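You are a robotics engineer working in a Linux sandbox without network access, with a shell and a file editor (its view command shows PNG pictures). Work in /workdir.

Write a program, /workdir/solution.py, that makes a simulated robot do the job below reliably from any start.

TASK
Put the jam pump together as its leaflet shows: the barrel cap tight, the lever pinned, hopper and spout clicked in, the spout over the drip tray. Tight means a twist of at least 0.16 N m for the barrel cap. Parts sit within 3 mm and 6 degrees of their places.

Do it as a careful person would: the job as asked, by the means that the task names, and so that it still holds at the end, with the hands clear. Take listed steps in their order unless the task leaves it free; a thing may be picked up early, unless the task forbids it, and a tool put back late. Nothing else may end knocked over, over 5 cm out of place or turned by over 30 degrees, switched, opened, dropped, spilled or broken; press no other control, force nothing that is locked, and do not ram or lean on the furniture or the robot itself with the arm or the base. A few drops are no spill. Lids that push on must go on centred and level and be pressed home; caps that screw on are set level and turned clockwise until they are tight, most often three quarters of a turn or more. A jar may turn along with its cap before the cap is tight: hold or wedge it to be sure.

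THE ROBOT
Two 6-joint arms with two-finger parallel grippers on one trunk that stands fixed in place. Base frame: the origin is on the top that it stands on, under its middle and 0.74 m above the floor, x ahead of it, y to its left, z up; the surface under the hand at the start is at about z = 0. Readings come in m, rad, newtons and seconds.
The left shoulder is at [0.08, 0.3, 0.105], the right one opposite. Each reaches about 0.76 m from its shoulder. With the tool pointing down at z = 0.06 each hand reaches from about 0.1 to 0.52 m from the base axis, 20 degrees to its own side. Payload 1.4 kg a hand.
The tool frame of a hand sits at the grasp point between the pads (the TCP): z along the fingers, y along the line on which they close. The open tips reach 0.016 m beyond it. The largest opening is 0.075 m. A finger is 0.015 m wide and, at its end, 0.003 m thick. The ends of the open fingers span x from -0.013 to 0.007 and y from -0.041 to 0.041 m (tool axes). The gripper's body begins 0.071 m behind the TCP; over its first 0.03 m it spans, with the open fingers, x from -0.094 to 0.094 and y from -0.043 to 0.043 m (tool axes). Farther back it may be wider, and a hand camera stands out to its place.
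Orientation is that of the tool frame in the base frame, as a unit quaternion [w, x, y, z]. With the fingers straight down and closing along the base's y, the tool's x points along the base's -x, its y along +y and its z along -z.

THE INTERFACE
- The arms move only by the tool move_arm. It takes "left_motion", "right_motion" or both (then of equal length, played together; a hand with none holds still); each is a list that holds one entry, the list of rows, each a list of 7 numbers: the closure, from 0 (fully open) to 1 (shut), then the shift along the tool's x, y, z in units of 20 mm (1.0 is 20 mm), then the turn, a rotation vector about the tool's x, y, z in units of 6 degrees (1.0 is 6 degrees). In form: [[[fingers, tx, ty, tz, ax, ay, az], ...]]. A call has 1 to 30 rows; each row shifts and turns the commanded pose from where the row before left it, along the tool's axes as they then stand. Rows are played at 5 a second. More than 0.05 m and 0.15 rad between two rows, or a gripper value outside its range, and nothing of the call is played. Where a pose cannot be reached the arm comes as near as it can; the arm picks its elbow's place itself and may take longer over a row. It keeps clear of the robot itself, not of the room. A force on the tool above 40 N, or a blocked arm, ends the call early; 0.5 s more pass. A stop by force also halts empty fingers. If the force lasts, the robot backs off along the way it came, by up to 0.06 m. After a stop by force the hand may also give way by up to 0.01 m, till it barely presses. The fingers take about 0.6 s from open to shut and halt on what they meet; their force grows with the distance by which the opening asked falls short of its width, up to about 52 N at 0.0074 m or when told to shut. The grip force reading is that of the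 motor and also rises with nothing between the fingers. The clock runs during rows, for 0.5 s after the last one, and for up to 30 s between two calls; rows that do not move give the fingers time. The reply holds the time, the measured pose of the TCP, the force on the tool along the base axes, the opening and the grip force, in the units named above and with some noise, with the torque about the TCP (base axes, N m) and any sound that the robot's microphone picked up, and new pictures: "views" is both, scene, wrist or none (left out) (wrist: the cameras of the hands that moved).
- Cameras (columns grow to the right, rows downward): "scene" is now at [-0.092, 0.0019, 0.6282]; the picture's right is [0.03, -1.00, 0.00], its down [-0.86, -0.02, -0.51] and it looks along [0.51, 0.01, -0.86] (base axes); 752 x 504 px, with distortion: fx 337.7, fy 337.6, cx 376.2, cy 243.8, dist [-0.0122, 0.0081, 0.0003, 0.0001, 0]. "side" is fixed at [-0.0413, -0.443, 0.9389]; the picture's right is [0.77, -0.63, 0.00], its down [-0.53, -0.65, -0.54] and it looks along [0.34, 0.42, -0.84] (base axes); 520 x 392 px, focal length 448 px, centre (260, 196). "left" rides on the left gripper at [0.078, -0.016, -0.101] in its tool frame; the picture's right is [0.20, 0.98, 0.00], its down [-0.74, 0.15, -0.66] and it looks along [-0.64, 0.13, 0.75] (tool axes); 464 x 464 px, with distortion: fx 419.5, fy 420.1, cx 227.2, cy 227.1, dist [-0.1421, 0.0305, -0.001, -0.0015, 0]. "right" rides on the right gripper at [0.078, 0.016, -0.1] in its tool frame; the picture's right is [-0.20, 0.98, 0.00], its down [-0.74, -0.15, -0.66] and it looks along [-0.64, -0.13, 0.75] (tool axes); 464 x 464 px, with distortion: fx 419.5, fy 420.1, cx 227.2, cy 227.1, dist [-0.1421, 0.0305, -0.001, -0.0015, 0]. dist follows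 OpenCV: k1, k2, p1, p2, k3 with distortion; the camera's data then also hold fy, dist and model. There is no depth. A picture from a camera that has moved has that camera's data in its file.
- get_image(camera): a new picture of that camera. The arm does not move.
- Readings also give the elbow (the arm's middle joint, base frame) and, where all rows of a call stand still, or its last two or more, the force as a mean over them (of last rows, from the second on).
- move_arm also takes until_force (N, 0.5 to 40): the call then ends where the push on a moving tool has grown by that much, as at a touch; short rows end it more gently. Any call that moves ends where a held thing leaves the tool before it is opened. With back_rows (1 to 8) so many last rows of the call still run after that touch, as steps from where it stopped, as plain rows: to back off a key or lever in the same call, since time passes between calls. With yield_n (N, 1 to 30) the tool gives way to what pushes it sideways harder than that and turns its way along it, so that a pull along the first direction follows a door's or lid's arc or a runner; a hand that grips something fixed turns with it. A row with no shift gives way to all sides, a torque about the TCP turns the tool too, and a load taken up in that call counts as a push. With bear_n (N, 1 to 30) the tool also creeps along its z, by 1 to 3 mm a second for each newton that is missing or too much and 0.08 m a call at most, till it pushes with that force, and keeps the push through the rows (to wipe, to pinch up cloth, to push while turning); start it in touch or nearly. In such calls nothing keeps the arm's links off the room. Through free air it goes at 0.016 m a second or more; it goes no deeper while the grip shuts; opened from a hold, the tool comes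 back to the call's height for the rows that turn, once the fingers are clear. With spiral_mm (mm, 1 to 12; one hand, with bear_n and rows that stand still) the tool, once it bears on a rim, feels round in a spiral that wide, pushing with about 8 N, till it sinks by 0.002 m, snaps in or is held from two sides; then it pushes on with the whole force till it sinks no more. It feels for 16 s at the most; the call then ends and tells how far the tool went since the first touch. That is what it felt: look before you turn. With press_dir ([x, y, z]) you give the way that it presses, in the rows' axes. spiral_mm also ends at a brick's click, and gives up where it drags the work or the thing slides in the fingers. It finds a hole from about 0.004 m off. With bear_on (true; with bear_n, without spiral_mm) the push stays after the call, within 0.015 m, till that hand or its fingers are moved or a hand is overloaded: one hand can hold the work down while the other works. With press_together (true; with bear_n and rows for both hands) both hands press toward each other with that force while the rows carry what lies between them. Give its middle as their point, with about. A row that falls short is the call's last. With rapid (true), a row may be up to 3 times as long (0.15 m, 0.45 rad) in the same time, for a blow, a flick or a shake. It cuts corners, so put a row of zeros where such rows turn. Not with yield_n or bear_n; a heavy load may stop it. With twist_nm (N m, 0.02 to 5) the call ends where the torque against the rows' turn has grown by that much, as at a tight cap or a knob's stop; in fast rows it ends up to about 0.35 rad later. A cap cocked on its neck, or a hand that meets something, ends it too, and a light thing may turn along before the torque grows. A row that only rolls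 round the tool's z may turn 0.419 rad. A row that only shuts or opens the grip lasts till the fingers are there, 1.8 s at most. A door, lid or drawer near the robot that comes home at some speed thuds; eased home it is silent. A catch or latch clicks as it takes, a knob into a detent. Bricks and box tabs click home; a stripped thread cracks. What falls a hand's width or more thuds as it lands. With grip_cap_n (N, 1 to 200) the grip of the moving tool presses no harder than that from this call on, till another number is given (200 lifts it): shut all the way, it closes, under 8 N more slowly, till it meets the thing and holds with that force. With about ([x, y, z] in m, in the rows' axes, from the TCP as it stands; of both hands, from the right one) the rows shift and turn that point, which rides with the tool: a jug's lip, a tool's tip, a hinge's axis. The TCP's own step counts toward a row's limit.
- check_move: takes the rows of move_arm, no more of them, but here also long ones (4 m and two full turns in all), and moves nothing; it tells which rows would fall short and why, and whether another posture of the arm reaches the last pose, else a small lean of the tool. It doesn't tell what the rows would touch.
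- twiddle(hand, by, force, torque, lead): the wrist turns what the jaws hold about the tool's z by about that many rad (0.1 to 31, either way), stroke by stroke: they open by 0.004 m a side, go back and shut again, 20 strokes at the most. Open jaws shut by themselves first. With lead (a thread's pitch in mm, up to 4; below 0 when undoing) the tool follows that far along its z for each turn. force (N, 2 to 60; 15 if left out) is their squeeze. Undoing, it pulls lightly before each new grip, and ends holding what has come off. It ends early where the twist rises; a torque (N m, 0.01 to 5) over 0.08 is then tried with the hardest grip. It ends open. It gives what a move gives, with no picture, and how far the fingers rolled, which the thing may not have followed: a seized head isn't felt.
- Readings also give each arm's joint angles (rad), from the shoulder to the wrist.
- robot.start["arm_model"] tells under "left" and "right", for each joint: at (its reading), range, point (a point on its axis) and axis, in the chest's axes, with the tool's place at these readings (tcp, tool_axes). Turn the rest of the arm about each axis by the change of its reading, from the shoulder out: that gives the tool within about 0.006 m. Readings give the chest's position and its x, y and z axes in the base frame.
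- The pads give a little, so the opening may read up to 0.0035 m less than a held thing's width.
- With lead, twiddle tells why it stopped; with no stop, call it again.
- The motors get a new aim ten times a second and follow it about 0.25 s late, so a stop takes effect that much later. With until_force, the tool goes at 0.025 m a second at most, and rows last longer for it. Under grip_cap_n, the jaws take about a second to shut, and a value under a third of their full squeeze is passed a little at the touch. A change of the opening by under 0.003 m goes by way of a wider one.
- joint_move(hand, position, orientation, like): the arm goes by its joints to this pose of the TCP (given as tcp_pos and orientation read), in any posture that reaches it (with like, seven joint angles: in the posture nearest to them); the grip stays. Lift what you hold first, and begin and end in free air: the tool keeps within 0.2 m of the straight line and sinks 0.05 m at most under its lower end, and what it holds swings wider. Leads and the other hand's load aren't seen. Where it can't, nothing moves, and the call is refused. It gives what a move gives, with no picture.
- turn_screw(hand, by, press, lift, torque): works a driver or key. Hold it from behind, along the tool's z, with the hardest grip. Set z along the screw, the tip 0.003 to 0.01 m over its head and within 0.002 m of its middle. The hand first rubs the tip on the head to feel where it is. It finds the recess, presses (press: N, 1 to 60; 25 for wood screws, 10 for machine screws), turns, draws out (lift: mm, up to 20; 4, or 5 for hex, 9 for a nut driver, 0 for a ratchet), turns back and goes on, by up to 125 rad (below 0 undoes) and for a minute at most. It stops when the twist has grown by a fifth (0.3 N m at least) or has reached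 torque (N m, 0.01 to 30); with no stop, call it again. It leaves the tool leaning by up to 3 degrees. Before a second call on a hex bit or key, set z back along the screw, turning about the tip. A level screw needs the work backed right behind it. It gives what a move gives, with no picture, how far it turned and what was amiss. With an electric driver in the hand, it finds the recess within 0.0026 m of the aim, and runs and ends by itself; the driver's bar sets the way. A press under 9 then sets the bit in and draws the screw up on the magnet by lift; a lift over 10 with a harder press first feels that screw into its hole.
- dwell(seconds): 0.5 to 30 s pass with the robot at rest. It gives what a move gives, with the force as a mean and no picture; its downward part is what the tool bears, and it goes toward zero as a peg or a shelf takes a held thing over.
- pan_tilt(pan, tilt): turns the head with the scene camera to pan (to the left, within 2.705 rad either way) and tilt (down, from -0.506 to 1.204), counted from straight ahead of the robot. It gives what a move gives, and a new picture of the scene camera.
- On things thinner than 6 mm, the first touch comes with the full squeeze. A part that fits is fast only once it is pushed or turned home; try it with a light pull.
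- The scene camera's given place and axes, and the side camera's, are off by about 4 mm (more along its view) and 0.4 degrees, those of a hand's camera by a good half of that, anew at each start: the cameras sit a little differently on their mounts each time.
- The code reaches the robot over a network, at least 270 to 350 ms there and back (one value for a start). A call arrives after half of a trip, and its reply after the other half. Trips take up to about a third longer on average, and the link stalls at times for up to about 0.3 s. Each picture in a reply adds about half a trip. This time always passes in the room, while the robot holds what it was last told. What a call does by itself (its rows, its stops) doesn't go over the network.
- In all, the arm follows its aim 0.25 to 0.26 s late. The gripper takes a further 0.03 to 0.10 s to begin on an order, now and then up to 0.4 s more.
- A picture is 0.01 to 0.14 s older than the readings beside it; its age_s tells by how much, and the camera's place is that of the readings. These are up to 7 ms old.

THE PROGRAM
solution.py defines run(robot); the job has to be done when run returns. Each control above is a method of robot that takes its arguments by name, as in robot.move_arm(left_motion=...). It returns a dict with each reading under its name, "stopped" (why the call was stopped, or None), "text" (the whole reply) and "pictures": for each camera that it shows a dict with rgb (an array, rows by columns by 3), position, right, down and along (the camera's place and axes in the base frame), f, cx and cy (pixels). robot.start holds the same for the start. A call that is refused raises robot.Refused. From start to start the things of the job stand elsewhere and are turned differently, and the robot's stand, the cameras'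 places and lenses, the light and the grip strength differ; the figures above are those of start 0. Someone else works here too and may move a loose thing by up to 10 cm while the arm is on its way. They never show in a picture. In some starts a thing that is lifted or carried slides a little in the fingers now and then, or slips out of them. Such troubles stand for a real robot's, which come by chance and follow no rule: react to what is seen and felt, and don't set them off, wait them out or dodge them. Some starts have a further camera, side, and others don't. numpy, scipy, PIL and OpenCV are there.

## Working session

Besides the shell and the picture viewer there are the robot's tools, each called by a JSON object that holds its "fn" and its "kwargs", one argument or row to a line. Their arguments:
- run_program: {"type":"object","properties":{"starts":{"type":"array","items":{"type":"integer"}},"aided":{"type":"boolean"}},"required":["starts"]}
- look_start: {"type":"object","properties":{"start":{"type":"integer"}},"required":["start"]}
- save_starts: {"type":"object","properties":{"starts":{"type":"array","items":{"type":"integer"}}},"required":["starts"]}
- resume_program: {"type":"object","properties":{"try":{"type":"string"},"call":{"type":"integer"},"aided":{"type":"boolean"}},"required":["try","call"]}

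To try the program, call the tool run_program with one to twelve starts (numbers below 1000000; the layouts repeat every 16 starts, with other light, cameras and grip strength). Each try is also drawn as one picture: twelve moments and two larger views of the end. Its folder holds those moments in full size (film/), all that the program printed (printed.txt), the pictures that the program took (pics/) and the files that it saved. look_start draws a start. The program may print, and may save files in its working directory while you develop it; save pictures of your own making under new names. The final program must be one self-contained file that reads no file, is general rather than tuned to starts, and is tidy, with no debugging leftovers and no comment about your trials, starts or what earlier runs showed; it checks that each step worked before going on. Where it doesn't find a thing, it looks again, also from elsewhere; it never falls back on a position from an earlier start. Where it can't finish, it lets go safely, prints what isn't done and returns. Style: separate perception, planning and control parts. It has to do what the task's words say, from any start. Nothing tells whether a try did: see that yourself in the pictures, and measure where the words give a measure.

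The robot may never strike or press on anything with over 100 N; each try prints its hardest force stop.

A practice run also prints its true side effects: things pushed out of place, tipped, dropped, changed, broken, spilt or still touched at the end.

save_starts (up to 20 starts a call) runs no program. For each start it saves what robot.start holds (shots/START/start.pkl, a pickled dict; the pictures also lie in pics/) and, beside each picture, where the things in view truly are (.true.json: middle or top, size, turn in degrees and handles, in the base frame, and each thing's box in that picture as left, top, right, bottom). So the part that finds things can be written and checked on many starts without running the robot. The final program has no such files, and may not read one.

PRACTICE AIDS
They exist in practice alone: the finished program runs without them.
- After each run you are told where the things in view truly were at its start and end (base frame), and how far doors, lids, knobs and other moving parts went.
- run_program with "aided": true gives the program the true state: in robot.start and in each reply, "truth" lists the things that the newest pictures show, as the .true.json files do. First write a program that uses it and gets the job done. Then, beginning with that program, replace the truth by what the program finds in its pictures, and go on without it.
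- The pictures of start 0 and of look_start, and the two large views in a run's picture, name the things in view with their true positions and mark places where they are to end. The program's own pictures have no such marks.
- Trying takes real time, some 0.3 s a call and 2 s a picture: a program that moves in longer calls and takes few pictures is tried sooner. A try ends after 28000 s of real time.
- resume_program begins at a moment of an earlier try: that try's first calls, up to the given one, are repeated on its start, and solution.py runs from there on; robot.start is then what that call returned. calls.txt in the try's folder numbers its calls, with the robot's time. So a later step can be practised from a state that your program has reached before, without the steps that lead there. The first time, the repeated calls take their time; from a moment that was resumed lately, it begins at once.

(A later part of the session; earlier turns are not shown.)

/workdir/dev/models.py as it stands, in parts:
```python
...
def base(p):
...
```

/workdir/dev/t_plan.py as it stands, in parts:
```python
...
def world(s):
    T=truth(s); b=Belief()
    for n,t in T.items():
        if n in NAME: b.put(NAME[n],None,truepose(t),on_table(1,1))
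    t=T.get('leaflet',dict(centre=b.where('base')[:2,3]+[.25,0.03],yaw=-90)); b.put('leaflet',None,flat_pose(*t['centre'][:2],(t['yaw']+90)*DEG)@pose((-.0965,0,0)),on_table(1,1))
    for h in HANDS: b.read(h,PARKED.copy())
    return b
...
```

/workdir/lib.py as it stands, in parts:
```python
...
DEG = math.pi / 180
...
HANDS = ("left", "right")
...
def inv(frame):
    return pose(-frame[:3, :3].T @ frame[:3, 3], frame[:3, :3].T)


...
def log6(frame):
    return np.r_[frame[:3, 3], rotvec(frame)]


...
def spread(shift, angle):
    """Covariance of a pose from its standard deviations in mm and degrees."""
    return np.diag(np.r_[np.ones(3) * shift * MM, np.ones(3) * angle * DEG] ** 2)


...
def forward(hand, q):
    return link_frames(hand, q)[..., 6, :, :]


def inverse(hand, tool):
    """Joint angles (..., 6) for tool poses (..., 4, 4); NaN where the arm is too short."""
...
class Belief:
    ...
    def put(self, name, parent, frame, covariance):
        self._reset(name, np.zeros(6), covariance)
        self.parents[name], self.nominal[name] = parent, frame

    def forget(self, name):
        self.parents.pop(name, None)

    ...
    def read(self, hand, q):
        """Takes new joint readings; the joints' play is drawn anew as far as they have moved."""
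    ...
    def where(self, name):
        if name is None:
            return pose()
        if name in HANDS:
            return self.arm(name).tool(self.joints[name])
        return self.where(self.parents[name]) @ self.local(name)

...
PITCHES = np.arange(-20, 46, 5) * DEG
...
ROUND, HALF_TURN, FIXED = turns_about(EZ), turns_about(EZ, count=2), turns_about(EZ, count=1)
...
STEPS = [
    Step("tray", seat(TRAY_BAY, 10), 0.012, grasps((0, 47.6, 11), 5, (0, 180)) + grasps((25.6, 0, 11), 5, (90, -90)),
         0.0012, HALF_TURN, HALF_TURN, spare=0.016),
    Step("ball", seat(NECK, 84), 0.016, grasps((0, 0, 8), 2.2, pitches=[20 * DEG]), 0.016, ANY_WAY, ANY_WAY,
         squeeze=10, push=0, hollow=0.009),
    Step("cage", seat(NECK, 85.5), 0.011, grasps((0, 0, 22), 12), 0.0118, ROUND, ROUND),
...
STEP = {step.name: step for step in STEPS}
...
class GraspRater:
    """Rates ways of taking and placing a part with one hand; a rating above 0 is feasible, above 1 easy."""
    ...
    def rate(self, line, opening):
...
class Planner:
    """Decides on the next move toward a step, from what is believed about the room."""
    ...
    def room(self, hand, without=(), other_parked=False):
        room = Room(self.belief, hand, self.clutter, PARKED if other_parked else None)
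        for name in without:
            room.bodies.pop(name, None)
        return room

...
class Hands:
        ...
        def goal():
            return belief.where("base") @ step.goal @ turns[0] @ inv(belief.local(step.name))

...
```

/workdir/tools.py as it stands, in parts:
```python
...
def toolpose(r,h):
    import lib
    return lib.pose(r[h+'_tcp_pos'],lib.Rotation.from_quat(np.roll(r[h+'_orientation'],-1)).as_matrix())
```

```bash
cd /workdir && cat src/60_job.py dev/hooks.py dev/main1.py dev/rec.py tools.py; cat dev/cfg.txt
```

```text
# ======================================================================================
# Control, part 2: taking, carrying and fitting parts
# ======================================================================================

class Hands:
    """The moves that the job is made of, each guided and checked by the hand's camera."""

    def __init__(self, link, planner):
        self.link, self.arms, self.belief, self.planner = link, link.arms, link.belief, planner
        self.tracker = Tracker(self.belief)

    def held(self, hand):
        return next((name for name in self.belief.things() if self.belief.parents[name] == hand), None)

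    def route(self, hand, goal):
        arm, name = self.arms[hand], self.held(hand)
        load = apply(self.belief.local(name), SHAPES[name].cloud) if name else None
        return PathFinder(self.planner.room(hand), arm.q, goal, arm.width, load).find()

    def travel(self, hand, goal):
        waypoints = self.route(hand, goal)
        if waypoints is None:
            raise Trouble(f"the {hand} arm finds no free way")
        self.arms[hand].follow(waypoints)

    def park(self, hand):
        if np.abs(self.arms[hand].q - PARKED).max() > 0.05:
            self.travel(hand, PARKED)

    def reach(self, hand, tool):
        self.park(OTHER[hand])
        goal = self.arms[hand].model.joints(tool)
        if joint_margin(goal[None])[0] < 0.02:
            raise Trouble(f"the {hand} arm does not reach")
        self.travel(hand, goal)

    def calibrate(self, hand, count=6):
        """Looks at the pump's base from the postures that tell most about the arm's errors."""
        arm, camera = self.arms[hand], hand + " camera"
        self.park(OTHER[hand])
        middle = apply(self.belief.where("base"), (0.02, 0, 0.06))
        views = self.planner.views(hand, middle, 0.2, 0.33, clearance=0.045)
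        views = list(views if len(views) > 20 else self.planner.views(hand, middle, 0.3, 0.55, clearance=0.045))[:80]
        scale = np.linalg.inv(spread(0.6, 0.2))
        for _ in range(min(count, len(views))):
            gains = [np.linalg.slogdet(np.eye(6) + scale @ self.belief.expect(camera, "base", {hand: q})[1])[1]
                     - 0.3 * np.abs(q - arm.q).max() for q in views]
            waypoints = self.route(hand, views.pop(int(np.argmax(gains))))
            if waypoints:
                arm.follow(waypoints)
                picture = arm.look()
                self.tracker.follow(picture, "base", least_points=80)
                self.tracker.follow_all(picture, ("base",))

    def take(self, move):
        """Grasps a part from the table, lifts it and finds how it sits in the fingers."""
        arm, step, belief = self.arms[move.hand], STEP[move.name], self.belief
        arm.open(move.opening)
        self.reach(move.hand, shifted(move.tool(belief.where(move.name)), STANDOFF * EZ))
        belief.loosen(move.name, on_table(3, 0.01 if len(step.turns) > 2 else 3))
        for height in (0.02, 0.0):
            picture = arm.look()
            if not self.tracker.follow(picture, move.name) and height:
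                belief.forget(move.name)
                raise Trouble(f"the {move.name} is not where it was")
            self.tracker.follow_all(picture, (move.name,))
            arm.settle(shifted(move.tool(belief.where(move.name)), height * EZ), tolerance=MM)
        offset = log6(inv(arm.tool) @ belief.where(move.name) @ move.turn @ move.grasp)
        width = arm.shut(step.squeeze)
        if not step.width - 0.0045 < width < step.width + 0.003:
            arm.open(move.opening)
            arm.glide(shifted(arm.tool, STANDOFF * EZ))
            raise Trouble(f"the fingers missed the {move.name}")
        sits = exp6(offset * (1, 0, 1, 0, 1, 0)) @ inv(move.grasp)
        in_tool = adjoint(inv(sits))
        belief.put(move.name, move.hand, sits, in_tool @ spread(np.array([1.2, 0.4, 1.2]), np.array([1, 2, 1.5])) @ in_tool.T)
        arm.glide(shifted(arm.tool, STANDOFF * EZ))
        self.look_at_load(move.hand)

    def look_at_load(self, hand):
        """Takes a picture and finds the held part in it, allowing for a slide in the fingers."""
        name, picture = self.held(hand), self.arms[hand].look()
        in_tool = adjoint(inv(self.belief.local(name)))
        for slide, angle in ((0.2, 0.4), (3, 8)):
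            self.belief.loosen(name, in_tool @ spread(np.array([slide, 0.1, slide]), np.array([0.3, angle, 0.3])) @ in_tool.T)
            if self.tracker.follow(picture, name):
                break
        return picture

    def push(self, hand, step, goal, way):
        """Feeds the held part toward its goal till it is there or stuck; returns how far it stays short."""
        arm, force, clicks = self.arms[hand], 0.0, self.link.clicks
        point = apply(self.belief.local(step.name), step.tip)
        short = (apply(goal, point) - apply(arm.tool, point)) @ way
        for _ in range(70):
            stride = min(0.003, short + 0.003)
            reached = arm.bear(shifted(goal, (stride - short) * way), point, force * way)
            before, short = short, (apply(goal, point) - apply(reached, point)) @ way
            if self.link.clicks > clicks or short < -0.012:
                break
            if before - short < 0.3 * max(stride, MM):
                if force >= step.push:
                    break
                force = min(step.push, force + 2.5)
        arm.relax()
        return (apply(goal, point) - apply(arm.tool, point)) @ way

    def let_go(self, hand, parent, away):
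        """Opens the fingers and draws the hand back; the part now hangs on parent."""
        arm, name = self.arms[hand], self.held(hand)
        stays = inv(self.belief.where(parent)) @ self.belief.where(name)
        arm.open(STEP[name].loose)
        self.belief.put(name, parent, stays, spread(1.5, 2))
        arm.glide(shifted(arm.tool, away))

    def lay_down(self, hand, rest):
        """Sets the held part on the table."""
        arm, name = self.arms[hand], self.held(hand)
        step = STEP[name]
        rater = GraspRater(self.planner.room(hand, other_parked=True), step)
        _, turns = rater.picks(rest, step.loose, grasps=[(inv(self.belief.local(name)), 1.0)])
        self.reach(hand, shifted(rest @ turns[0] @ inv(self.belief.local(name)), STANDOFF * EZ))
        self.look_at_load(hand)
        goal = rest @ turns[0] @ inv(self.belief.local(name))
        arm.settle(shifted(goal, 0.006 * EZ), tolerance=MM)
        self.push(hand, dataclasses.replace(step, push=2.5, tip=apply(self.belief.local(name).T * 0 + inv(self.belief.local(name)), (0, 0, 0))), goal, -EZ)
        self.let_go(hand, None, STANDOFF * EZ)
        self.belief.put(name, None, rest, on_table(4, 0.01 if len(step.turns) > 2 else 5))
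        self.tracker.follow(arm.look(), name)

    def line_up(self, hand, step):
        """Brings the held part before its place on the pump; returns the tool's goal and the way in."""
        arm, belief = self.arms[hand], self.belief
        rater = GraspRater(self.planner.room(hand, other_parked=True), step)
        ratings, turns = rater.places(belief.where("base"), [(inv(belief.local(step.name)), 1.0)])

        def goal():
            return belief.where("base") @ step.goal @ turns[0] @ inv(belief.local(step.name))

        way = belief.where("base")[:3, :3] @ step.way
        self.reach(hand, shifted(goal(), -(step.entry + 0.03) * way))
        for _ in range(3):
            picture = self.look_at_load(hand)
            self.tracker.follow(picture, "base")
            self.tracker.follow_all(picture, ("base", step.name))
            hover, point = shifted(goal(), -step.entry * way), apply(belief.local(step.name), step.tip)
            error = np.linalg.norm(apply(hover, point) - apply(arm.tool, point))
            arm.settle(hover, point)
            if error < 0.7 * MM:
                break
        return goal(), way

    def fit(self, hand, step):
        goal, way = self.line_up(hand, step)
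        short = self.push(hand, step, goal, way) if step.push else self.arms[hand].glide(goal)
        self.arms[hand].look()
        self.let_go(hand, "base", (step.entry + 0.03) * (EZ if step.name != "pin" else -way * 0.5))
        picture = self.arms[hand].look()
        self.tracker.follow(picture, "base")
        self.tracker.follow(picture, step.name)
        return short



# ---------------------------------------------------------------- dev only
import pickle, os, time, traceback, copy
np.set_printoptions(linewidth=200,suppress=True,precision=1)
NAME={'jam pump base':'base','drip tray':'tray','valve ball':'ball','valve cage':'cage','pump piston':'piston','barrel cap':'cap','pump lever':'lever','hinge pin':'pin','filling spout':'spout','jam hopper':'hopper','hopper lid':'lid'}
def truepose(t):
    n=t['name']; yaw=t['yaw']*DEG; off=0
    if n in('jam pump base','drip tray'): yaw+=np.pi/2
    if n=='pump lever': yaw+=np.pi/2; off=(.0715,0,0)
    if n=='hinge pin': yaw+=np.pi/2; off=(0,-.0055,0)
    if n=='filling spout': yaw+=np.pi/2; off=(.0255,0,0)
    if n=='leaflet': yaw+=np.pi/2; off=(-.0965,0,0)
    return flat_pose(*t['centre'][:2],yaw)@pose(off)
class Rec:
    def __init__(s,robot,n=0): s.robot=robot; s.start=robot.start; s.Refused=robot.Refused; s.n=n; s.f=open('rec.pkl','wb'); pickle.dump((0,'start',{},robot.start),s.f); s.truth={}; s.note(robot.start)
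    def note(s,r):
        for t in r.get('truth') or []: s.truth[NAME.get(t['name'],t['name'])]=t
    def __getattr__(s,k):
        def f(**a):
            r=getattr(s.robot,k)(**a); s.n+=1; pickle.dump((s.n,k,a,r),s.f); s.f.flush(); s.note(r); DEV['r']=r
            extra=[l for l in r['text'].split('\n') if not l.startswith(('t:','left','right','chest','head','pictures'))]
            if extra or r.get('stopped'): log('   TEXT',r.get('stopped'),' | '.join(extra)[:300])
            return r
        return f
DEV={'log':None,'rec':None,'depth':0}
def log(*a):
    if DEV['log'] is None: DEV['log']=open('log.txt','w')
    print('%4d'%(DEV['rec'].n if DEV['rec'] else 0),*a,file=DEV['log'],flush=True)
def desc(tool,base=np.eye(4)):
    R=base[:3,:3].T@tool[:3,:3]; y=R[:,1]; az=math.atan2(-y[0],y[1]); z=rot(-EZ*az)@R[:,2]
    return '%d/%d%s'%(round(az/DEG),round(math.atan2(z[0],-z[2])/DEG),'' if abs(y[2])<.02 else '/%d'%round(math.asin(y[2])/DEG))
def p6(F): v=log6(F); return '%s %s'%(v[:3]*1000,v[3:]/DEG)
def wrapm(cls,name):
    def deco(g):
        orig=getattr(cls,name); setattr(cls,name,lambda s,*a,**k: g(orig,s,*a,**k))
    return deco
def centre(b,name):
    lo,hi=SHAPES[name].bounds; return apply(b.where(name),(lo+hi)/2)
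@wrapm(Tracker,'follow')
def _(o,s,p,name,*a,**k):
    b=s.belief; e,c=b.expect(p.camera,name); fit0=s.fit; got=[]
    def spy(*x,**y): got.append(fit0(*x,**y)); return got[-1]
    s.fit=spy; t=time.time()
    try: r=o(s,p,name,*a,**k)
    finally: del s.fit
    f=got[0] if got else None; T=DEV['rec'].truth.get(name) if DEV['rec'] else None
    DEV.setdefault('fits',[]).append((DEV['rec'].n if DEV['rec'] else 0,p.camera,name,e,f and f.placed,bool(r)))
    log('     fit',p.camera[0],name,'OK ' if r else 'BAD',f and 'sup %.2f n %d sur %.1f d %s'%(f.support,f.count,f.surprise,p6(inv(e)@f.placed)),'%.1fs'%(time.time()-t),
        'vs truth %s'%((centre(b,name)-T['centre'])*1000) if T else '')
    return r
@wrapm(Arm,'settle')
def _(o,s,tool,point=np.zeros(3),**k):
    n=DEV['rec'].n; o(s,tool,point,**k); log('    settle %d calls'%(DEV['rec'].n-n),(apply(s.tool,point)-apply(tool,point))*1000,'%.2f deg'%(gap(s.tool,tool)[1]/DEG),'sag',(s.lag.mean[:,0]/DEG*10).round(),'play',(s.lag.mean[:,1]/DEG*10).round())
@wrapm(Arm,'bear')
def _(o,s,tool,point,force):
    r=o(s,tool,point,force); B=s.belief.where('base'); log('    bear F%.1f'%np.linalg.norm(force),'at',apply(inv(B)@r,point)*1000,'off',B[:3,:3].T@(apply(r,point)-apply(tool,point))*1000,'rot',B[:3,:3].T@r[:3,:3]@rotvec(inv(tool)@r)/DEG,'Fread',B[:3,:3].T@DEV['r'][s.hand+'_contact_force'],'w %.1f'%(s.width*1000)); return r
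@wrapm(Arm,'shut')
def _(o,s,f):
    r=o(s,f); log('    shut w %.1f F %.1f'%(r*1000,DEV['r'][s.hand+'_grasp_force'])); return r
@wrapm(Hands,'route')
def _(o,s,h,g):
    t=time.time(); r=o(s,h,g); log('    route',h,r and len(r),'%.1fs'%(time.time()-t)); return r
@wrapm(Planner,'next_move')
def _(o,s,st):
    m=o(s,st); log('  MOVE',m.name,'%.2f'%m.rating,m.hand,m.hand and (desc(m.tool(s.belief.where(m.name))),m.grasp[:3,3]*1000),m.rest is not None and (m.rest[:2,3]*1000,round(yaw_of(m.rest)/DEG))); return m
@wrapm(Hands,'line_up')
def _(o,s,h,st):
    r=o(s,h,st); log('   lined up',desc(r[0],s.belief.where('base')),'in hand',p6(s.belief.local(st.name)),'Fread',DEV['r'][h+'_contact_force']); return r
@wrapm(Hands,'push')
def _(o,s,*a):
    r=o(s,*a); log('   pushed, short %.1f'%(r*1000)); return r
def checkpoint(H,tag):
    L=H.link; robot=L.robot; L.robot=None
    pickle.dump((DEV['rec'].n,{k:v for k,v in vars(H.belief).items()},{h:(a.aim,a.closure,vars(a.lag)) for h,a in L.arms.items()}),open('ck_%s.pkl'%tag,'wb')); L.robot=robot; log('CHECKPOINT',tag)
def run(robot):
    cfg=eval(open('/workdir/dev/cfg.txt').read()); ck=cfg.get('ck') and pickle.load(open('/workdir/runs/%s/ck_%s.pkl'%cfg['ck'],'rb'))
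    rec=DEV['rec']=Rec(robot,ck[0] if ck else 0); b=Belief(); L=Link(rec,b); P=Planner(b); H=Hands(L,P); DEV['r']=robot.start
    try:
        if ck:
            vars(b).update(ck[1])
            for h,(aim,cl,lag) in ck[2].items(): L.arms[h].aim,L.arms[h].closure=aim,cl; vars(L.arms[h].lag).update(lag)
        else:
            for h in HANDS: H.tracker.follow_fingers(Picture(robot.start['pictures'][h],h+' camera'),h)
            rng=np.random.default_rng(0)
            for n,t in rec.truth.items():
                if n in SHAPES: b.put(n,None,truepose(t)@flat_pose(*rng.normal(size=2)*.002,0),on_table(4,1.5 if n in('base','leaflet') else 4 if len(STEP[n].turns)<3 else .01))
            if 'leaflet' not in b.parents: b.put('leaflet',None,pose(b.where('base')[:3,3]+[.14,.03,0]),on_table(20,2))
            for h in HANDS: H.park(h)
            for h in HANDS: H.calibrate(h)
            checkpoint(H,'cal')
        for st in STEPS:
            if st.name not in cfg['steps']: continue
            log('STEP',st.name)
            for k in range(4):
                m=P.next_move(st); H.take(m)
                if m.rest is None: break
                H.lay_down(m.hand,m.rest)
            checkpoint(H,'held_'+st.name)
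            H.fit(m.hand,st); log('   now',p6(inv(st.goal)@b.local(st.name)),rec.truth.get(st.name)); checkpoint(H,st.name)
    except Exception: log(traceback.format_exc())
    pickle.dump(DEV.get('fits'),open('fits.pkl','wb'))
import sys; sys.path.insert(0,'/workdir')
from dev.models import *
def read(run):
    f=open('/workdir/runs/%s/rec.pkl'%run,'rb'); out=[]
    while True:
        try: out.append(pickle.load(f))
        except EOFError: return out
def aims(R,h):
    cmd=forward(h,qof(R[0][3],h)); out=[]
    for n,k,a,r in R[1:]:
        if k=='move_arm' and h+'_motion' in a:
            rows=a[h+'_motion'][0]
            for x in rows: cmd=cmd@exp6(np.r_[np.array(x[1:4])*.02,np.array(x[4:])*6*DEG])
            out.append((n,len(rows),inverse(h,cmd),qof(r,h),r['t'],r))
            if r['stopped']: cmd=forward(h,qof(r,h))
    return out
if __name__=='__main__':
    R=read(sys.argv[1]); A=aims(R,sys.argv[2]); lo,hi=map(int,sys.argv[3:5])
    for p,c in zip(A,A[1:]):
        if lo<=c[0]<=hi: print('%3d r%2d dt%4.1f'%(c[0],c[1],c[4]-p[4]),' | '.join('%5.2f %5.2f %5.2f'%(np.clip((c[2][j]-p[2][j])/DEG,-9.9,9.9),np.clip((c[3][j]-p[3][j])/DEG,-9.9,9.9),(c[2][j]-c[3][j])/DEG) for j in range(6)))
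import pickle, json, numpy as np, cv2, glob
from PIL import Image
def load(s): return pickle.load(open(f'/workdir/shots/{s}/start.pkl','rb'))
def truth(s):
    out={}
    for f in sorted(glob.glob(f'/workdir/shots/{s}/pics/*.true.json')):
        for t in json.load(open(f))['things']:
            out.setdefault(t['name'],t)
    return out
def save(name,img): Image.fromarray(np.ascontiguousarray(img)).save(f'/workdir/tmp/{name}.png')
def up(img,k): return cv2.resize(img,None,fx=k,fy=k,interpolation=cv2.INTER_CUBIC)
def grid(imgs,n):
    h=max(i.shape[0] for i in imgs); w=max(i.shape[1] for i in imgs)
    r=(len(imgs)+n-1)//n
    o=np.zeros((r*h,n*w,3),np.uint8)
    for k,i in enumerate(imgs): o[k//n*h:k//n*h+i.shape[0],k%n*w:k%n*w+i.shape[1]]=i
    return o
def gam(img,g=0.7): return (255*(img/255.)**g).astype(np.uint8)
def label(img,t):
    img=np.ascontiguousarray(img).copy(); cv2.putText(img,str(t),(4,18),0,0.55,(0,255,255),2); return img
def draw(pic,items,k=2,g=0.7,flip=True):
    "items: (shape, placed, others, colour)"
    import lib
    im=up(gam(pic.rgb,g),k)
    for shape,placed,others,col in items:
        _,px,_,_=lib.seen_edges(pic,shape,placed,others)
        for p in px: cv2.circle(im,tuple(np.rint(((p+.5)*k-.5)*8).astype(int)),6,col,-1,cv2.LINE_AA,3)
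    return im[::-1,::-1] if flip else im
def rectify(pic,F,x0,x1,y0,y1,k=4,step=10,g=.5):
    "F: plane frame in camera axes; ranges in mm; picture x right, y down"
    import lib
    xs=np.arange(x0,x1,1/k);ys=np.arange(y0,y1,1/k);X,Y=np.meshgrid(xs,ys)
    px=pic.project(lib.apply(F,np.stack([X,Y,0*X],-1)/1000)).astype(np.float32)
    im=cv2.remap(gam(pic.rgb,g),px,None,cv2.INTER_CUBIC); ov=im.copy()
    for x in range(int(np.ceil(x0/step))*step,x1,step): cv2.line(ov,(int((x-x0)*k),0),(int((x-x0)*k),im.shape[0]),(0,255,0) if x else (255,0,0),1)
    for y in range(int(np.ceil(y0/step))*step,y1,step): cv2.line(ov,(0,int((y-y0)*k)),(im.shape[1],int((y-y0)*k)),(0,255,0) if y else (255,0,0),1)
    im=cv2.addWeighted(im,.7,ov,.3,0)
    for x in range(int(np.ceil(x0/step/2))*step*2,x1,step*2): cv2.putText(im,str(x),(int((x-x0)*k)-8,im.shape[0]-4),0,.4,(0,0,255),1)
    for y in range(int(np.ceil(y0/step/2))*step*2,y1,step*2): cv2.putText(im,str(y),(0,int((y-y0)*k)+4),0,.4,(0,0,255),1)
    return im
def toolpose(r,h):
    import lib
    return lib.pose(r[h+'_tcp_pos'],lib.Rotation.from_quat(np.roll(r[h+'_orientation'],-1)).as_matrix())
dict(steps='tray ball cage piston')
```

View /workdir/start0/pics/000_scene.png

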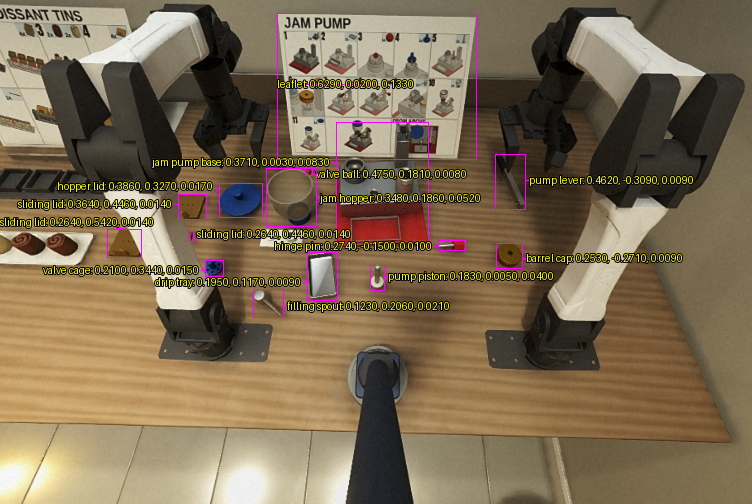

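```bash
cd /workdir && ls runs runs/011_start0 tmp | head -150; sed -n '/STEP piston/,$p' runs/011_start0/log.txt | cut -c1-190
```

```text
runs:
002_start0
003_start0
004_start0
005_start0
006_start4
007_start4
008_start4
009_start2
010_start2
010_start4
011_start0

runs/011_start0:
calls.txt
ck_ball.pkl
ck_cage.pkl
ck_cal.pkl
ck_held_ball.pkl
ck_held_cage.pkl
ck_held_piston.pkl
ck_held_tray.pkl
ck_piston.pkl
ck_tray.pkl
film
film.png
fits.pkl
log.txt
pics
printed.txt
rec.pkl
solution.py

tmp:
a.png
b.png
ba0.pkl
ba1.pkl
ba2.pkl
f1.pkl
g0.png
g1.png
g2.png
g3.png
s0.png
s1.png
s2.png
s3.png
v.py
w1.pkl
w2.pkl
w3.pkl
 158 STEP piston
 158   MOVE piston 1.59 right ('67/35', array([-4.3,  0. , 76.1])) False
 159     route left 1 0.0s
 160     route right 1 0.0s
 162      fit r piston OK  sup 0.93 n 77 sur 0.4 d [ 1.1  0.9 -0.1] [-0.1 -0.   0. ] 0.1s vs truth [-1.3  1.1 -0. ]
 162      fit r tray OK  sup 0.80 n 195 sur 1.7 d [-0.6 -1.7 -0.7] [ 0.  -0.1  0.1] 0.1s vs truth [-0.2  0.8 -1.4]
 162      fit r spout OK  sup 0.65 n 188 sur 1.8 d [-0.9 -1.  -1. ] [-0.1  0.1 -5.8] 0.1s vs truth [-3.2  2.1 -1. ]
 167     settle 5 calls [0.7 0.8 1.5] 0.26 deg sag [ 1.  0.  1. -1.  2.  0.] play [1. 2. 4. 1. 1. 1.]
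 168      fit r piston OK  sup 0.92 n 142 sur 1.3 d [0.8 0.3 0.4] [-0.2 -0.1 -0.1] 0.1s vs truth [-1.1  0.8  0. ]
 168      fit r tray OK  sup 0.72 n 190 sur 0.7 d [ 0.1  0.4 -0.2] [-0.  -0.1  0. ] 0.1s vs truth [-0.2  0.9 -1.2]
 168      fit r spout BAD sup 0.60 n 174 sur 0.7 d [ 0.2  0.5 -0.3] [-0.   0.   0.3] 0.0s vs truth [-2.9  1.6 -1. ]
 170     settle 2 calls [-0.6  0.4 -0.4] 0.17 deg sag [-0.  1. -1. -0.  2. -0.] play [1. 3. 2. 1. 1. 1.]
 171     shut w 8.7 F 36.4
 173      fit r piston OK  sup 0.88 n 234 sur 1.1 d [-0.6 -0.3 -0.8] [-0.1 -0.4  0. ] 0.3s vs truth [-1.1  1.5  1. ]
 173 CHECKPOINT held_piston
 173     route right 1 0.0s
 175      fit r piston OK  sup 0.86 n 233 sur 0.9 d [-0.6  0.   0.5] [-0.  0.  0.] 0.1s vs truth [ 0.6 -1.7 -0.8]
 175      fit r base OK  sup 0.81 n 357 sur 1.4 d [ 1.4 -1.4 -0.2] [-0.  -0.1 -0.2] 0.1s vs truth [-1.7  0.1 -0.5]
 175      fit r ball BAD None 0.0s vs truth [-2.1  1.2 22.3]
 175      fit r cage OK  sup 0.79 n 49 sur 2.8 d [ 2.   0.3 -2.3] [ 0.7  0.9 -0. ] 0.1s vs truth [-0.2 -0.1 -1.4]
 175      fit r leaflet BAD sup 0.59 n 80 sur 2.6 d [ 4.  -9.5 -0.9] [-0.   0.1 -0.2] 0.1s vs truth [-1.6  0.7 -0.5]
 180     settle 5 calls [ 0.  -1.  -0.7] 0.30 deg sag [ 1.  0.  0. -2.  2.  2.] play [1. 3. 1. 1. 1. 1.]
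 181      fit r piston OK  sup 0.88 n 234 sur 0.6 d [-0.2 -0.   0.2] [-0.1  0.   0. ] 0.1s vs truth [-2.   0.8 -0.5]
 181      fit r base OK  sup 0.83 n 454 sur 1.9 d [-1.5  1.5 -0.4] [0.  0.  0.2] 0.1s vs truth [-1.7  0.1 -0.5]
 181      fit r ball BAD None 0.0s vs truth [-2.1  1.2 22.3]
 181      fit r cage OK  sup 0.91 n 47 sur 1.0 d [-0.   0.1 -0.5] [ 0.2  0.5 -0. ] 0.0s vs truth [-0.1 -0.1 -1.6]
 186     settle 5 calls [ 0.6 -0.5 -0.4] 0.27 deg sag [ 0.  0.  0. -3.  0.  1.] play [1. 3. 1. 1. 0. 0.]
 187      fit r piston OK  sup 0.89 n 234 sur 0.4 d [-0.1  0.1  0.2] [ 0. -0.  0.] 0.1s vs truth [ 0.5 -0.7 -0.2]
 187      fit r base OK  sup 0.81 n 473 sur 1.1 d [ 0.9 -0.2  0.4] [ 0.  -0.1 -0. ] 0.1s vs truth [-1.7  0.1 -0.5]
 187      fit r ball BAD None 0.0s vs truth [-2.1  1.2 22.3]
 187      fit r cage OK  sup 0.90 n 48 sur 0.6 d [ 0.   0.1 -0.2] [ 0.2  0.3 -0. ] 0.0s vs truth [-0.1 -0.  -1.7]
 192     settle 5 calls [-0.2  0.4  0.1] 0.09 deg sag [-1. -1.  0. -5. -1. -1.] play [1. 3. 1. 1. 1. 1.]
 192    lined up 30/35 in hand [40.9 -0.3 64.1] [  -0.2 -145.5   -0.3] Fread [0.3, 0.5, 0.3]
 193     bear F0.0 at [  4.6 -51.5 113.6] off [-0.7  0.6  0.5] rot [0.1 0.  0.1] Fread [ 0.9  0.6 -0. ] w 8.7
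 194     bear F0.0 at [  5.7 -51.7 108.9] off [ 0.4  0.4 -1.7] rot [ 0.1  0.  -0. ] Fread [ 1.   0.9 -0.6] w 8.7
 195     bear F0.0 at [  5.2 -52.1 107.6] off [-0.1  0.   1.8] rot [ 0.  0. -0.] Fread [1.1 1.4 0.2] w 8.7
 196     bear F0.0 at [  5.7 -53.  105.3] off [ 0.4 -0.9  0.6] rot [-0.   0.  -0.1] Fread [0.3 0.9 0.6] w 8.7
 197     bear F0.0 at [  5.1 -51.1 103.8] off [-0.2  1.   1.6] rot [ 0.1 -0.   0.1] Fread [1.9 1.8 0.9] w 8.7
 198     bear F0.0 at [  5.7 -53.  101.1] off [ 0.4 -0.9  0.2] rot [-0.1  0.1 -0.1] Fread [0.3 0.3 0.9] w 8.7
 199     bear F0.0 at [  5.7 -51.8  99. ] off [0.4 0.3 1. ] rot [ 0.  0. -0.] Fread [ 1.  -0.1 -0.6] w 8.7
 200     bear F0.0 at [  5.1 -52.4  96.7] off [-0.2 -0.3  0.7] rot [-0.   0.   0.1] Fread [ 1.4 -0.2 -0.1] w 8.7
 201     bear F0.0 at [  6.  -52.6  93.6] off [ 0.7 -0.5 -0.2] rot [ 0.1 -0.  -0.1] Fread [1.4 1.6 0.3] w 8.7
 202     bear F0.0 at [  5.3 -52.1  91.6] off [-0. -0.  1.] rot [-0.   0.1 -0. ] Fread [-0.1  1.1 -0.4] w 8.7
 203     bear F0.0 at [  5.2 -52.1  88.5] off [-0.1 -0.  -0.1] rot [-0.   0.1 -0. ] Fread [ 1.   0.7 -0.1] w 8.7
 204     bear F0.0 at [  5.  -52.3  86.1] off [-0.3 -0.2  0.6] rot [-0.   0.1 -0. ] Fread [ 1.2  1.1 -0. ] w 8.7
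 205     bear F0.0 at [  5.6 -52.9  83.3] off [ 0.3 -0.8  0.2] rot [-0.   0.1 -0.1] Fread [0.4 0.4 0.9] w 8.7
 206     bear F0.0 at [  4.8 -52.5  80.5] off [-0.5 -0.4  0.2] rot [-0.1  0.2 -0. ] Fread [ 0.4  0.4 -0.4] w 8.7
 207     bear F0.0 at [  5.7 -52.9  78.4] off [ 0.4 -0.8  0.9] rot [ 0.1 -0.1 -0.1] Fread [ 0.7  1.5 -0.5] w 8.7
 208     bear F0.0 at [  5.4 -53.   73. ] off [ 0.1 -0.9 -2.4] rot [-0.1  0.2 -0. ] Fread [-1.7 -1.6 -1.7] w 8.7
 209     bear F0.0 at [  4.7 -51.8  69.5] off [-0.7  0.3 -0.5] rot [ 0.  -0.1  0.3] Fread [-0.3 -1.4 -2.3] w 8.7
 210     bear F0.0 at [  4.9 -53.1  65.2] off [-0.4 -1.  -1.4] rot [-0.   0.2  0.1] Fread [-1.7 -0.9 -1.2] w 8.7
 211     bear F0.0 at [  5.3 -52.1  61.2] off [-0. -0. -1.] rot [0.2 0.1 0.1] Fread [ 1.5  0.6 -0.2] w 8.7
 212     bear F0.0 at [  5.3 -51.1  59.7] off [0.  1.  1.5] rot [ 0.3 -0.1  0.2] Fread [1.9 0.8 2. ] w 8.8
 213     bear F0.0 at [  6.  -52.7  58.9] off [ 0.7 -0.6  2.2] rot [ 0.3 -0.1 -0. ] Fread [-2.5 -0.2  0.8] w 8.8
 214     bear F2.5 at [  6.3 -52.7  58.7] off [ 1.  -0.6  2.7] rot [ 0.3 -0.1  0.1] Fread [-0.   1.   4.5] w 8.7
 215     bear F5.0 at [  6.8 -52.8  59.4] off [ 1.6 -0.7  3.4] rot [ 0.1 -0.4  0.1] Fread [-0.6  0.8  5.6] w 8.7
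 216     bear F7.5 at [  7.  -50.8  60.1] off [1.7 1.3 3.7] rot [ 0.2 -0.5  0.3] Fread [-1.7  0.1  8.1] w 8.7
 217     bear F10.0 at [  7.9 -52.7  60. ] off [ 2.6 -0.6  3. ] rot [ 0.1 -0.5  0. ] Fread [-0.9 -1.1 11. ] w 8.7
 219    pushed, short -0.5
 223      fit r base OK  sup 0.80 n 327 sur 0.7 d [ 0.7 -0.2 -0.3] [ 0.  -0.1 -0. ] 0.2s vs truth [-1.7  0.1 -0.5]
 223      fit r piston BAD None 0.0s vs truth [-0.5 -0.7 -1.3]
 223    now [ 0.5 -0.2 -0.5] [ 0.3 -0.2 30.2] {'name': 'pump piston', 'centre': [0.381, -0.048, 0.1], 'size': [0.026, 0.026, 0.08], 'yaw': -145.0, 'tilt': 0, 'foot_top_z': [0.06, 0.14]}
 223 CHECKPOINT piston
```

```bash
cd /workdir && cat > tmp/v.py <<'E'
import sys; sys.path.insert(0,'/workdir')
from dev.rec import *
from tools import *
R=read('011_start0')
for n in (205,206,207,212,213,214,215):
    r=R[n][3]; print({k:r[k] for k in r if k.startswith('left') and ('tcp' in k or 'ori' in k or 'joint' in k or 'elbow' in k)})
r=R[223][3]; p=r['pictures']['right']; print({k:p[k] for k in p if k!='rgb'}); print(r['text'])
import lib
# weighted blend
D=[]
for n,k,a,r in R[40:]:
    for h in ('right','left'):
        q=qof(r,h); T=toolpose(r,h); D.append(np.r_[lib.log6(lib.inv(lib.forward(h,q))@T), lib.inverse(h,T)-q])
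D=np.array(D); print(D.mean(0)*1000); print(D.std(0)*1000)
E
python tmp/v.py; cat runs/011_start0/printed.txt | tail -30
```

```text
{'left_tcp_pos': [0.3068, 0.2997, 0.4423], 'left_orientation': [0.602, 0.001, 0.799, 0.0], 'left_joint angles': [0.002, -0.497, 0.0, 1.297, 1.051, 1.571, -0.002], 'left_elbow': [-0.0461, 0.2999, 0.337]}
{'left_tcp_pos': [0.3068, 0.2997, 0.4423], 'left_orientation': [0.602, 0.001, 0.799, 0.0], 'left_joint angles': [0.002, -0.497, 0.0, 1.297, 1.051, 1.571, -0.002], 'left_elbow': [-0.0461, 0.2999, 0.337]}
{'left_tcp_pos': [0.3068, 0.2997, 0.4423], 'left_orientation': [0.602, 0.001, 0.799, 0.0], 'left_joint angles': [0.002, -0.497, 0.0, 1.297, 1.051, 1.571, -0.002], 'left_elbow': [-0.0461, 0.2999, 0.337]}
{'left_tcp_pos': [0.3068, 0.2997, 0.4423], 'left_orientation': [0.602, 0.001, 0.799, 0.0], 'left_joint angles': [0.002, -0.497, 0.0, 1.297, 1.051, 1.571, -0.002], 'left_elbow': [-0.0461, 0.2999, 0.337]}
{'left_tcp_pos': [0.3068, 0.2998, 0.4423], 'left_orientation': [0.602, 0.001, 0.799, 0.0], 'left_joint angles': [0.002, -0.497, 0.0, 1.297, 1.051, 1.571, -0.002], 'left_elbow': [-0.0461, 0.2999, 0.337]}
{'left_tcp_pos': [0.3068, 0.2997, 0.4423], 'left_orientation': [0.602, 0.001, 0.799, 0.0], 'left_joint angles': [0.002, -0.497, 0.0, 1.297, 1.051, 1.571, -0.002], 'left_elbow': [-0.0461, 0.2999, 0.337]}
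{'left_tcp_pos': [0.3068, 0.2998, 0.4423], 'left_orientation': [0.602, 0.001, 0.799, 0.0], 'left_joint angles': [0.002, -0.497, 0.0, 1.297, 1.051, 1.571, -0.002], 'left_elbow': [-0.0461, 0.2999, 0.337]}
{'position': array([ 0.28, -0.11,  0.26]), 'right': array([-0.4 ,  0.9 ,  0.15]), 'down': array([ 0.33, -0.01,  0.94]), 'along': array([ 0.85,  0.43, -0.3 ]), 'f': 419.5, 'cx': 227.2, 'cy': 227.1, 'fy': 420.1, 'dist': array([-0.14,  0.03, -0.  , -0.  ,  0.  ]), 'model': 'radial', 'age_s': 0.053}
t: 421.2
left_tcp_pos: [0.3068, 0.2997, 0.4424]
left_orientation: [0.602, 0.001, 0.799, 0.0]
left_contact_force: [-0.7, -0.3, -0.6]
left_mean force: [-0.17, 0.02, 0.13]
left_ft_torque: [-0.04, 0.01, -0.01]
left_width: 0.0209
left_grasp_force: 0.1
left_joint angles: [0.002, -0.497, 0.0, 1.297, 1.051, 1.571, -0.002]
left_elbow: [-0.0461, 0.2999, 0.337]
right_tcp_pos: [0.3863, -0.0558, 0.2158]
right_orientation: [0.263, -0.272, 0.92, 0.102]
right_contact_force: [-0.3, -0.7, -0.1]
right_mean force: [-1.05, -0.1, -0.29]
right_ft_torque: [0.01, 0.0, -0.01]
right_width: 0.0188
right_grasp_force: 0.1
right_joint angles: [0.63, 0.209, 0.0, 1.286, 1.075, 1.555, 0.059]
right_elbow: [0.12, -0.2561, 0.3629]
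right joints allow a turn about the tool's z of: [2.094, -2.094]
chest position: [-0.0, 0.0001, 0.105]
chest axes: [[1.0, 0.0, 0.0], [0.0, 1.0, 0.0], [0.0, 0.0, 1.0]]
head pan, tilt: [0.028, 1.037]
[-0.12 -0.03 -0.11 -0.16 -0.04 -0.24 -0.16  0.28 -0.96  0.64 -0.13  0.12]
[0.23 0.24 0.24 1.01 1.07 0.99 0.99 1.04 1.77 1.6  1.32 0.93]
```

```bash
cd /workdir && cat dev/t_plan.py && cat > tmp/v.py <<'E'
import sys; sys.path.insert(0,'/workdir')
from dev.rec import *
R=read('011_start0')
np.set_printoptions(precision=6)
r=R[223][3]; p=r['pictures']['right']; print({k:p[k] for k in p if k!='rgb'})
E
python tmp/v.py
```

```text
import sys,time; sys.path.insert(0,'/workdir')
from dev.t_ekf import *
def world(s):
    T=truth(s); b=Belief()
    for n,t in T.items():
        if n in NAME: b.put(NAME[n],None,truepose(t),on_table(1,1))
    t=T.get('leaflet',dict(centre=b.where('base')[:2,3]+[.25,0.03],yaw=-90)); b.put('leaflet',None,flat_pose(*t['centre'][:2],(t['yaw']+90)*DEG)@pose((-.0965,0,0)),on_table(1,1))
    for h in HANDS: b.read(h,PARKED.copy())
    return b
def desc(tool,base=np.eye(4)):
    R=base[:3,:3].T@tool[:3,:3]; y=R[:,1]; az=math.atan2(-y[0],y[1]); z=rot(-EZ*az)@R[:,2]
    return '%4d/%3d%s'%(round(az/DEG),round(math.atan2(z[0],-z[2])/DEG),'' if abs(y[2])<.02 else '/%d'%round(math.asin(y[2])/DEG))
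if __name__=='__main__':
  for s in map(int,sys.argv[1:] or range(16)):
    b=world(s); base=b.where('base'); P=Planner(b); t=time.time()
    for st in STEPS:
        for k in range(4):
            m=P.next_move(st)
            if m.rating<float(os.environ.get('TH',.6)) or m.rest is not None: print(s,'%-7s %.2f'%(m.name,m.rating),m.hand,m.hand and (desc(m.tool(b.where(m.name))),(m.grasp[:3,3]*1000).round()),'open %d'%(m.opening*1000),m.rest is not None and (m.rest[:2,3]*1000,round(yaw_of(m.rest)/DEG)))
            if m.rest is None: break
            b.put(m.name,None,m.rest,on_table(1,1))
        b.put(st.name,'base',st.goal,spread(1,1))
    print(s,'%.1fs'%(time.time()-t),[len(P.views(h,apply(base,(0,0,.06)),0.2,.33)) for h in HANDS])
{'position': array([ 0.2783, -0.11  ,  0.2583]), 'right': array([-0.3977,  0.9043,  0.1549]), 'down': array([ 0.3333, -0.0149,  0.9427]), 'along': array([ 0.8548,  0.4266, -0.2956]), 'f': 419.5, 'cx': 227.2, 'cy': 227.1, 'fy': 420.1, 'dist': array([-0.1421,  0.0305, -0.001 , -0.0015,  0.    ]), 'model': 'radial', 'age_s': 0.053}
```

```bash
cd /workdir && cat > tmp/v.py <<'E'
import sys; sys.path.insert(0,'/workdir')
from dev.t_plan import *
st=STEP['cap']
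for s in range(16):
    b=world(s); base=b.where('base'); P=Planner(b)
    for x in STEPS[:4]: b.put(x.name,'base',x.goal,spread(1,1))
    b.forget('cap')
    for h in HANDS:
        r=GraspRater(P.room(h,other_parked=True),st); out=[]
        for g,_ in st.grasps:
            ok=r.rate((base@st.goal@ROUND@g)[:,None],0.064)>0.2
            out.append(int(ok.sum())*15)
        print(s,h,out)
print(PITCHES/DEG)
E
python tmp/v.py
```

```text
0 left [15, 15, 0, 0, 0, 0, 0, 60, 120, 120, 135, 135, 135, 135]
0 right [60, 45, 45, 45, 45, 75, 165, 165, 165, 165, 165, 165, 165, 165]
1 left [30, 30, 30, 30, 45, 135, 180, 180, 180, 180, 135, 135, 135, 135]
1 right [45, 45, 45, 45, 60, 120, 165, 165, 165, 165, 150, 150, 150, 150]
2 left [30, 15, 15, 0, 0, 0, 0, 120, 135, 135, 135, 135, 135, 135]
2 right [60, 45, 45, 45, 60, 105, 165, 165, 165, 165, 150, 150, 150, 150]
3 left [45, 45, 45, 45, 75, 180, 180, 180, 180, 180, 150, 150, 150, 150]
3 right [30, 15, 0, 0, 0, 0, 0, 30, 105, 135, 135, 135, 135, 135]
4 left [30, 15, 15, 0, 0, 0, 0, 120, 135, 135, 135, 135, 135, 135]
4 right [60, 45, 45, 45, 60, 105, 165, 165, 165, 165, 150, 150, 150, 150]
5 left [0, 0, 0, 0, 0, 0, 0, 0, 0, 0, 75, 105, 105, 120]
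5 right [45, 45, 60, 60, 120, 180, 210, 195, 180, 180, 165, 165, 165, 165]
6 left [0, 0, 0, 0, 0, 0, 0, 0, 0, 0, 0, 45, 75, 105]
6 right [75, 90, 90, 75, 90, 165, 195, 195, 180, 165, 165, 165, 165, 165]
7 left [30, 15, 15, 0, 0, 0, 0, 120, 135, 135, 135, 135, 135, 135]
7 right [60, 45, 45, 45, 60, 105, 165, 165, 165, 165, 150, 150, 150, 150]
8 left [0, 0, 0, 0, 0, 0, 0, 0, 0, 0, 0, 0, 0, 0]
8 right [105, 105, 120, 135, 150, 165, 225, 225, 210, 195, 195, 180, 165, 165]
9 left [30, 30, 30, 15, 0, 0, 60, 135, 150, 150, 150, 150, 150, 150]
9 right [45, 45, 30, 15, 0, 0, 135, 150, 165, 165, 150, 150, 150, 150]
10 left [15, 15, 15, 0, 0, 0, 0, 90, 120, 150, 135, 135, 135, 135]
10 right [45, 45, 45, 45, 75, 150, 180, 180, 180, 180, 165, 165, 165, 150]
11 left [0, 0, 0, 0, 0, 0, 0, 0, 0, 0, 0, 0, 0, 60]
11 right [105, 105, 105, 105, 150, 180, 225, 210, 210, 195, 180, 180, 180, 165]
12 left [45, 30, 15, 0, 0, 0, 0, 105, 135, 135, 135, 150, 150, 150]
12 right [30, 30, 30, 15, 0, 0, 90, 135, 150, 150, 150, 150, 150, 150]
13 left [90, 90, 105, 120, 150, 180, 225, 225, 210, 195, 165, 165, 150, 150]
13 right [15, 15, 15, 0, 0, 0, 0, 120, 135, 150, 120, 120, 120, 120]
14 left [15, 15, 15, 0, 0, 0, 60, 120, 150, 150, 135, 135, 135, 135]
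14 right [45, 45, 45, 45, 45, 75, 165, 165, 165, 165, 165, 165, 165, 165]
15 left [0, 0, 0, 0, 0, 0, 0, 0, 0, 0, 0, 0, 0, 0]
15 right [75, 90, 75, 90, 150, 165, 225, 210, 195, 180, 180, 180, 165, 165]
[-20. -15. -10.  -5.   0.   5.  10.  15.  20.  25.  30.  35.  40.  45.]
```

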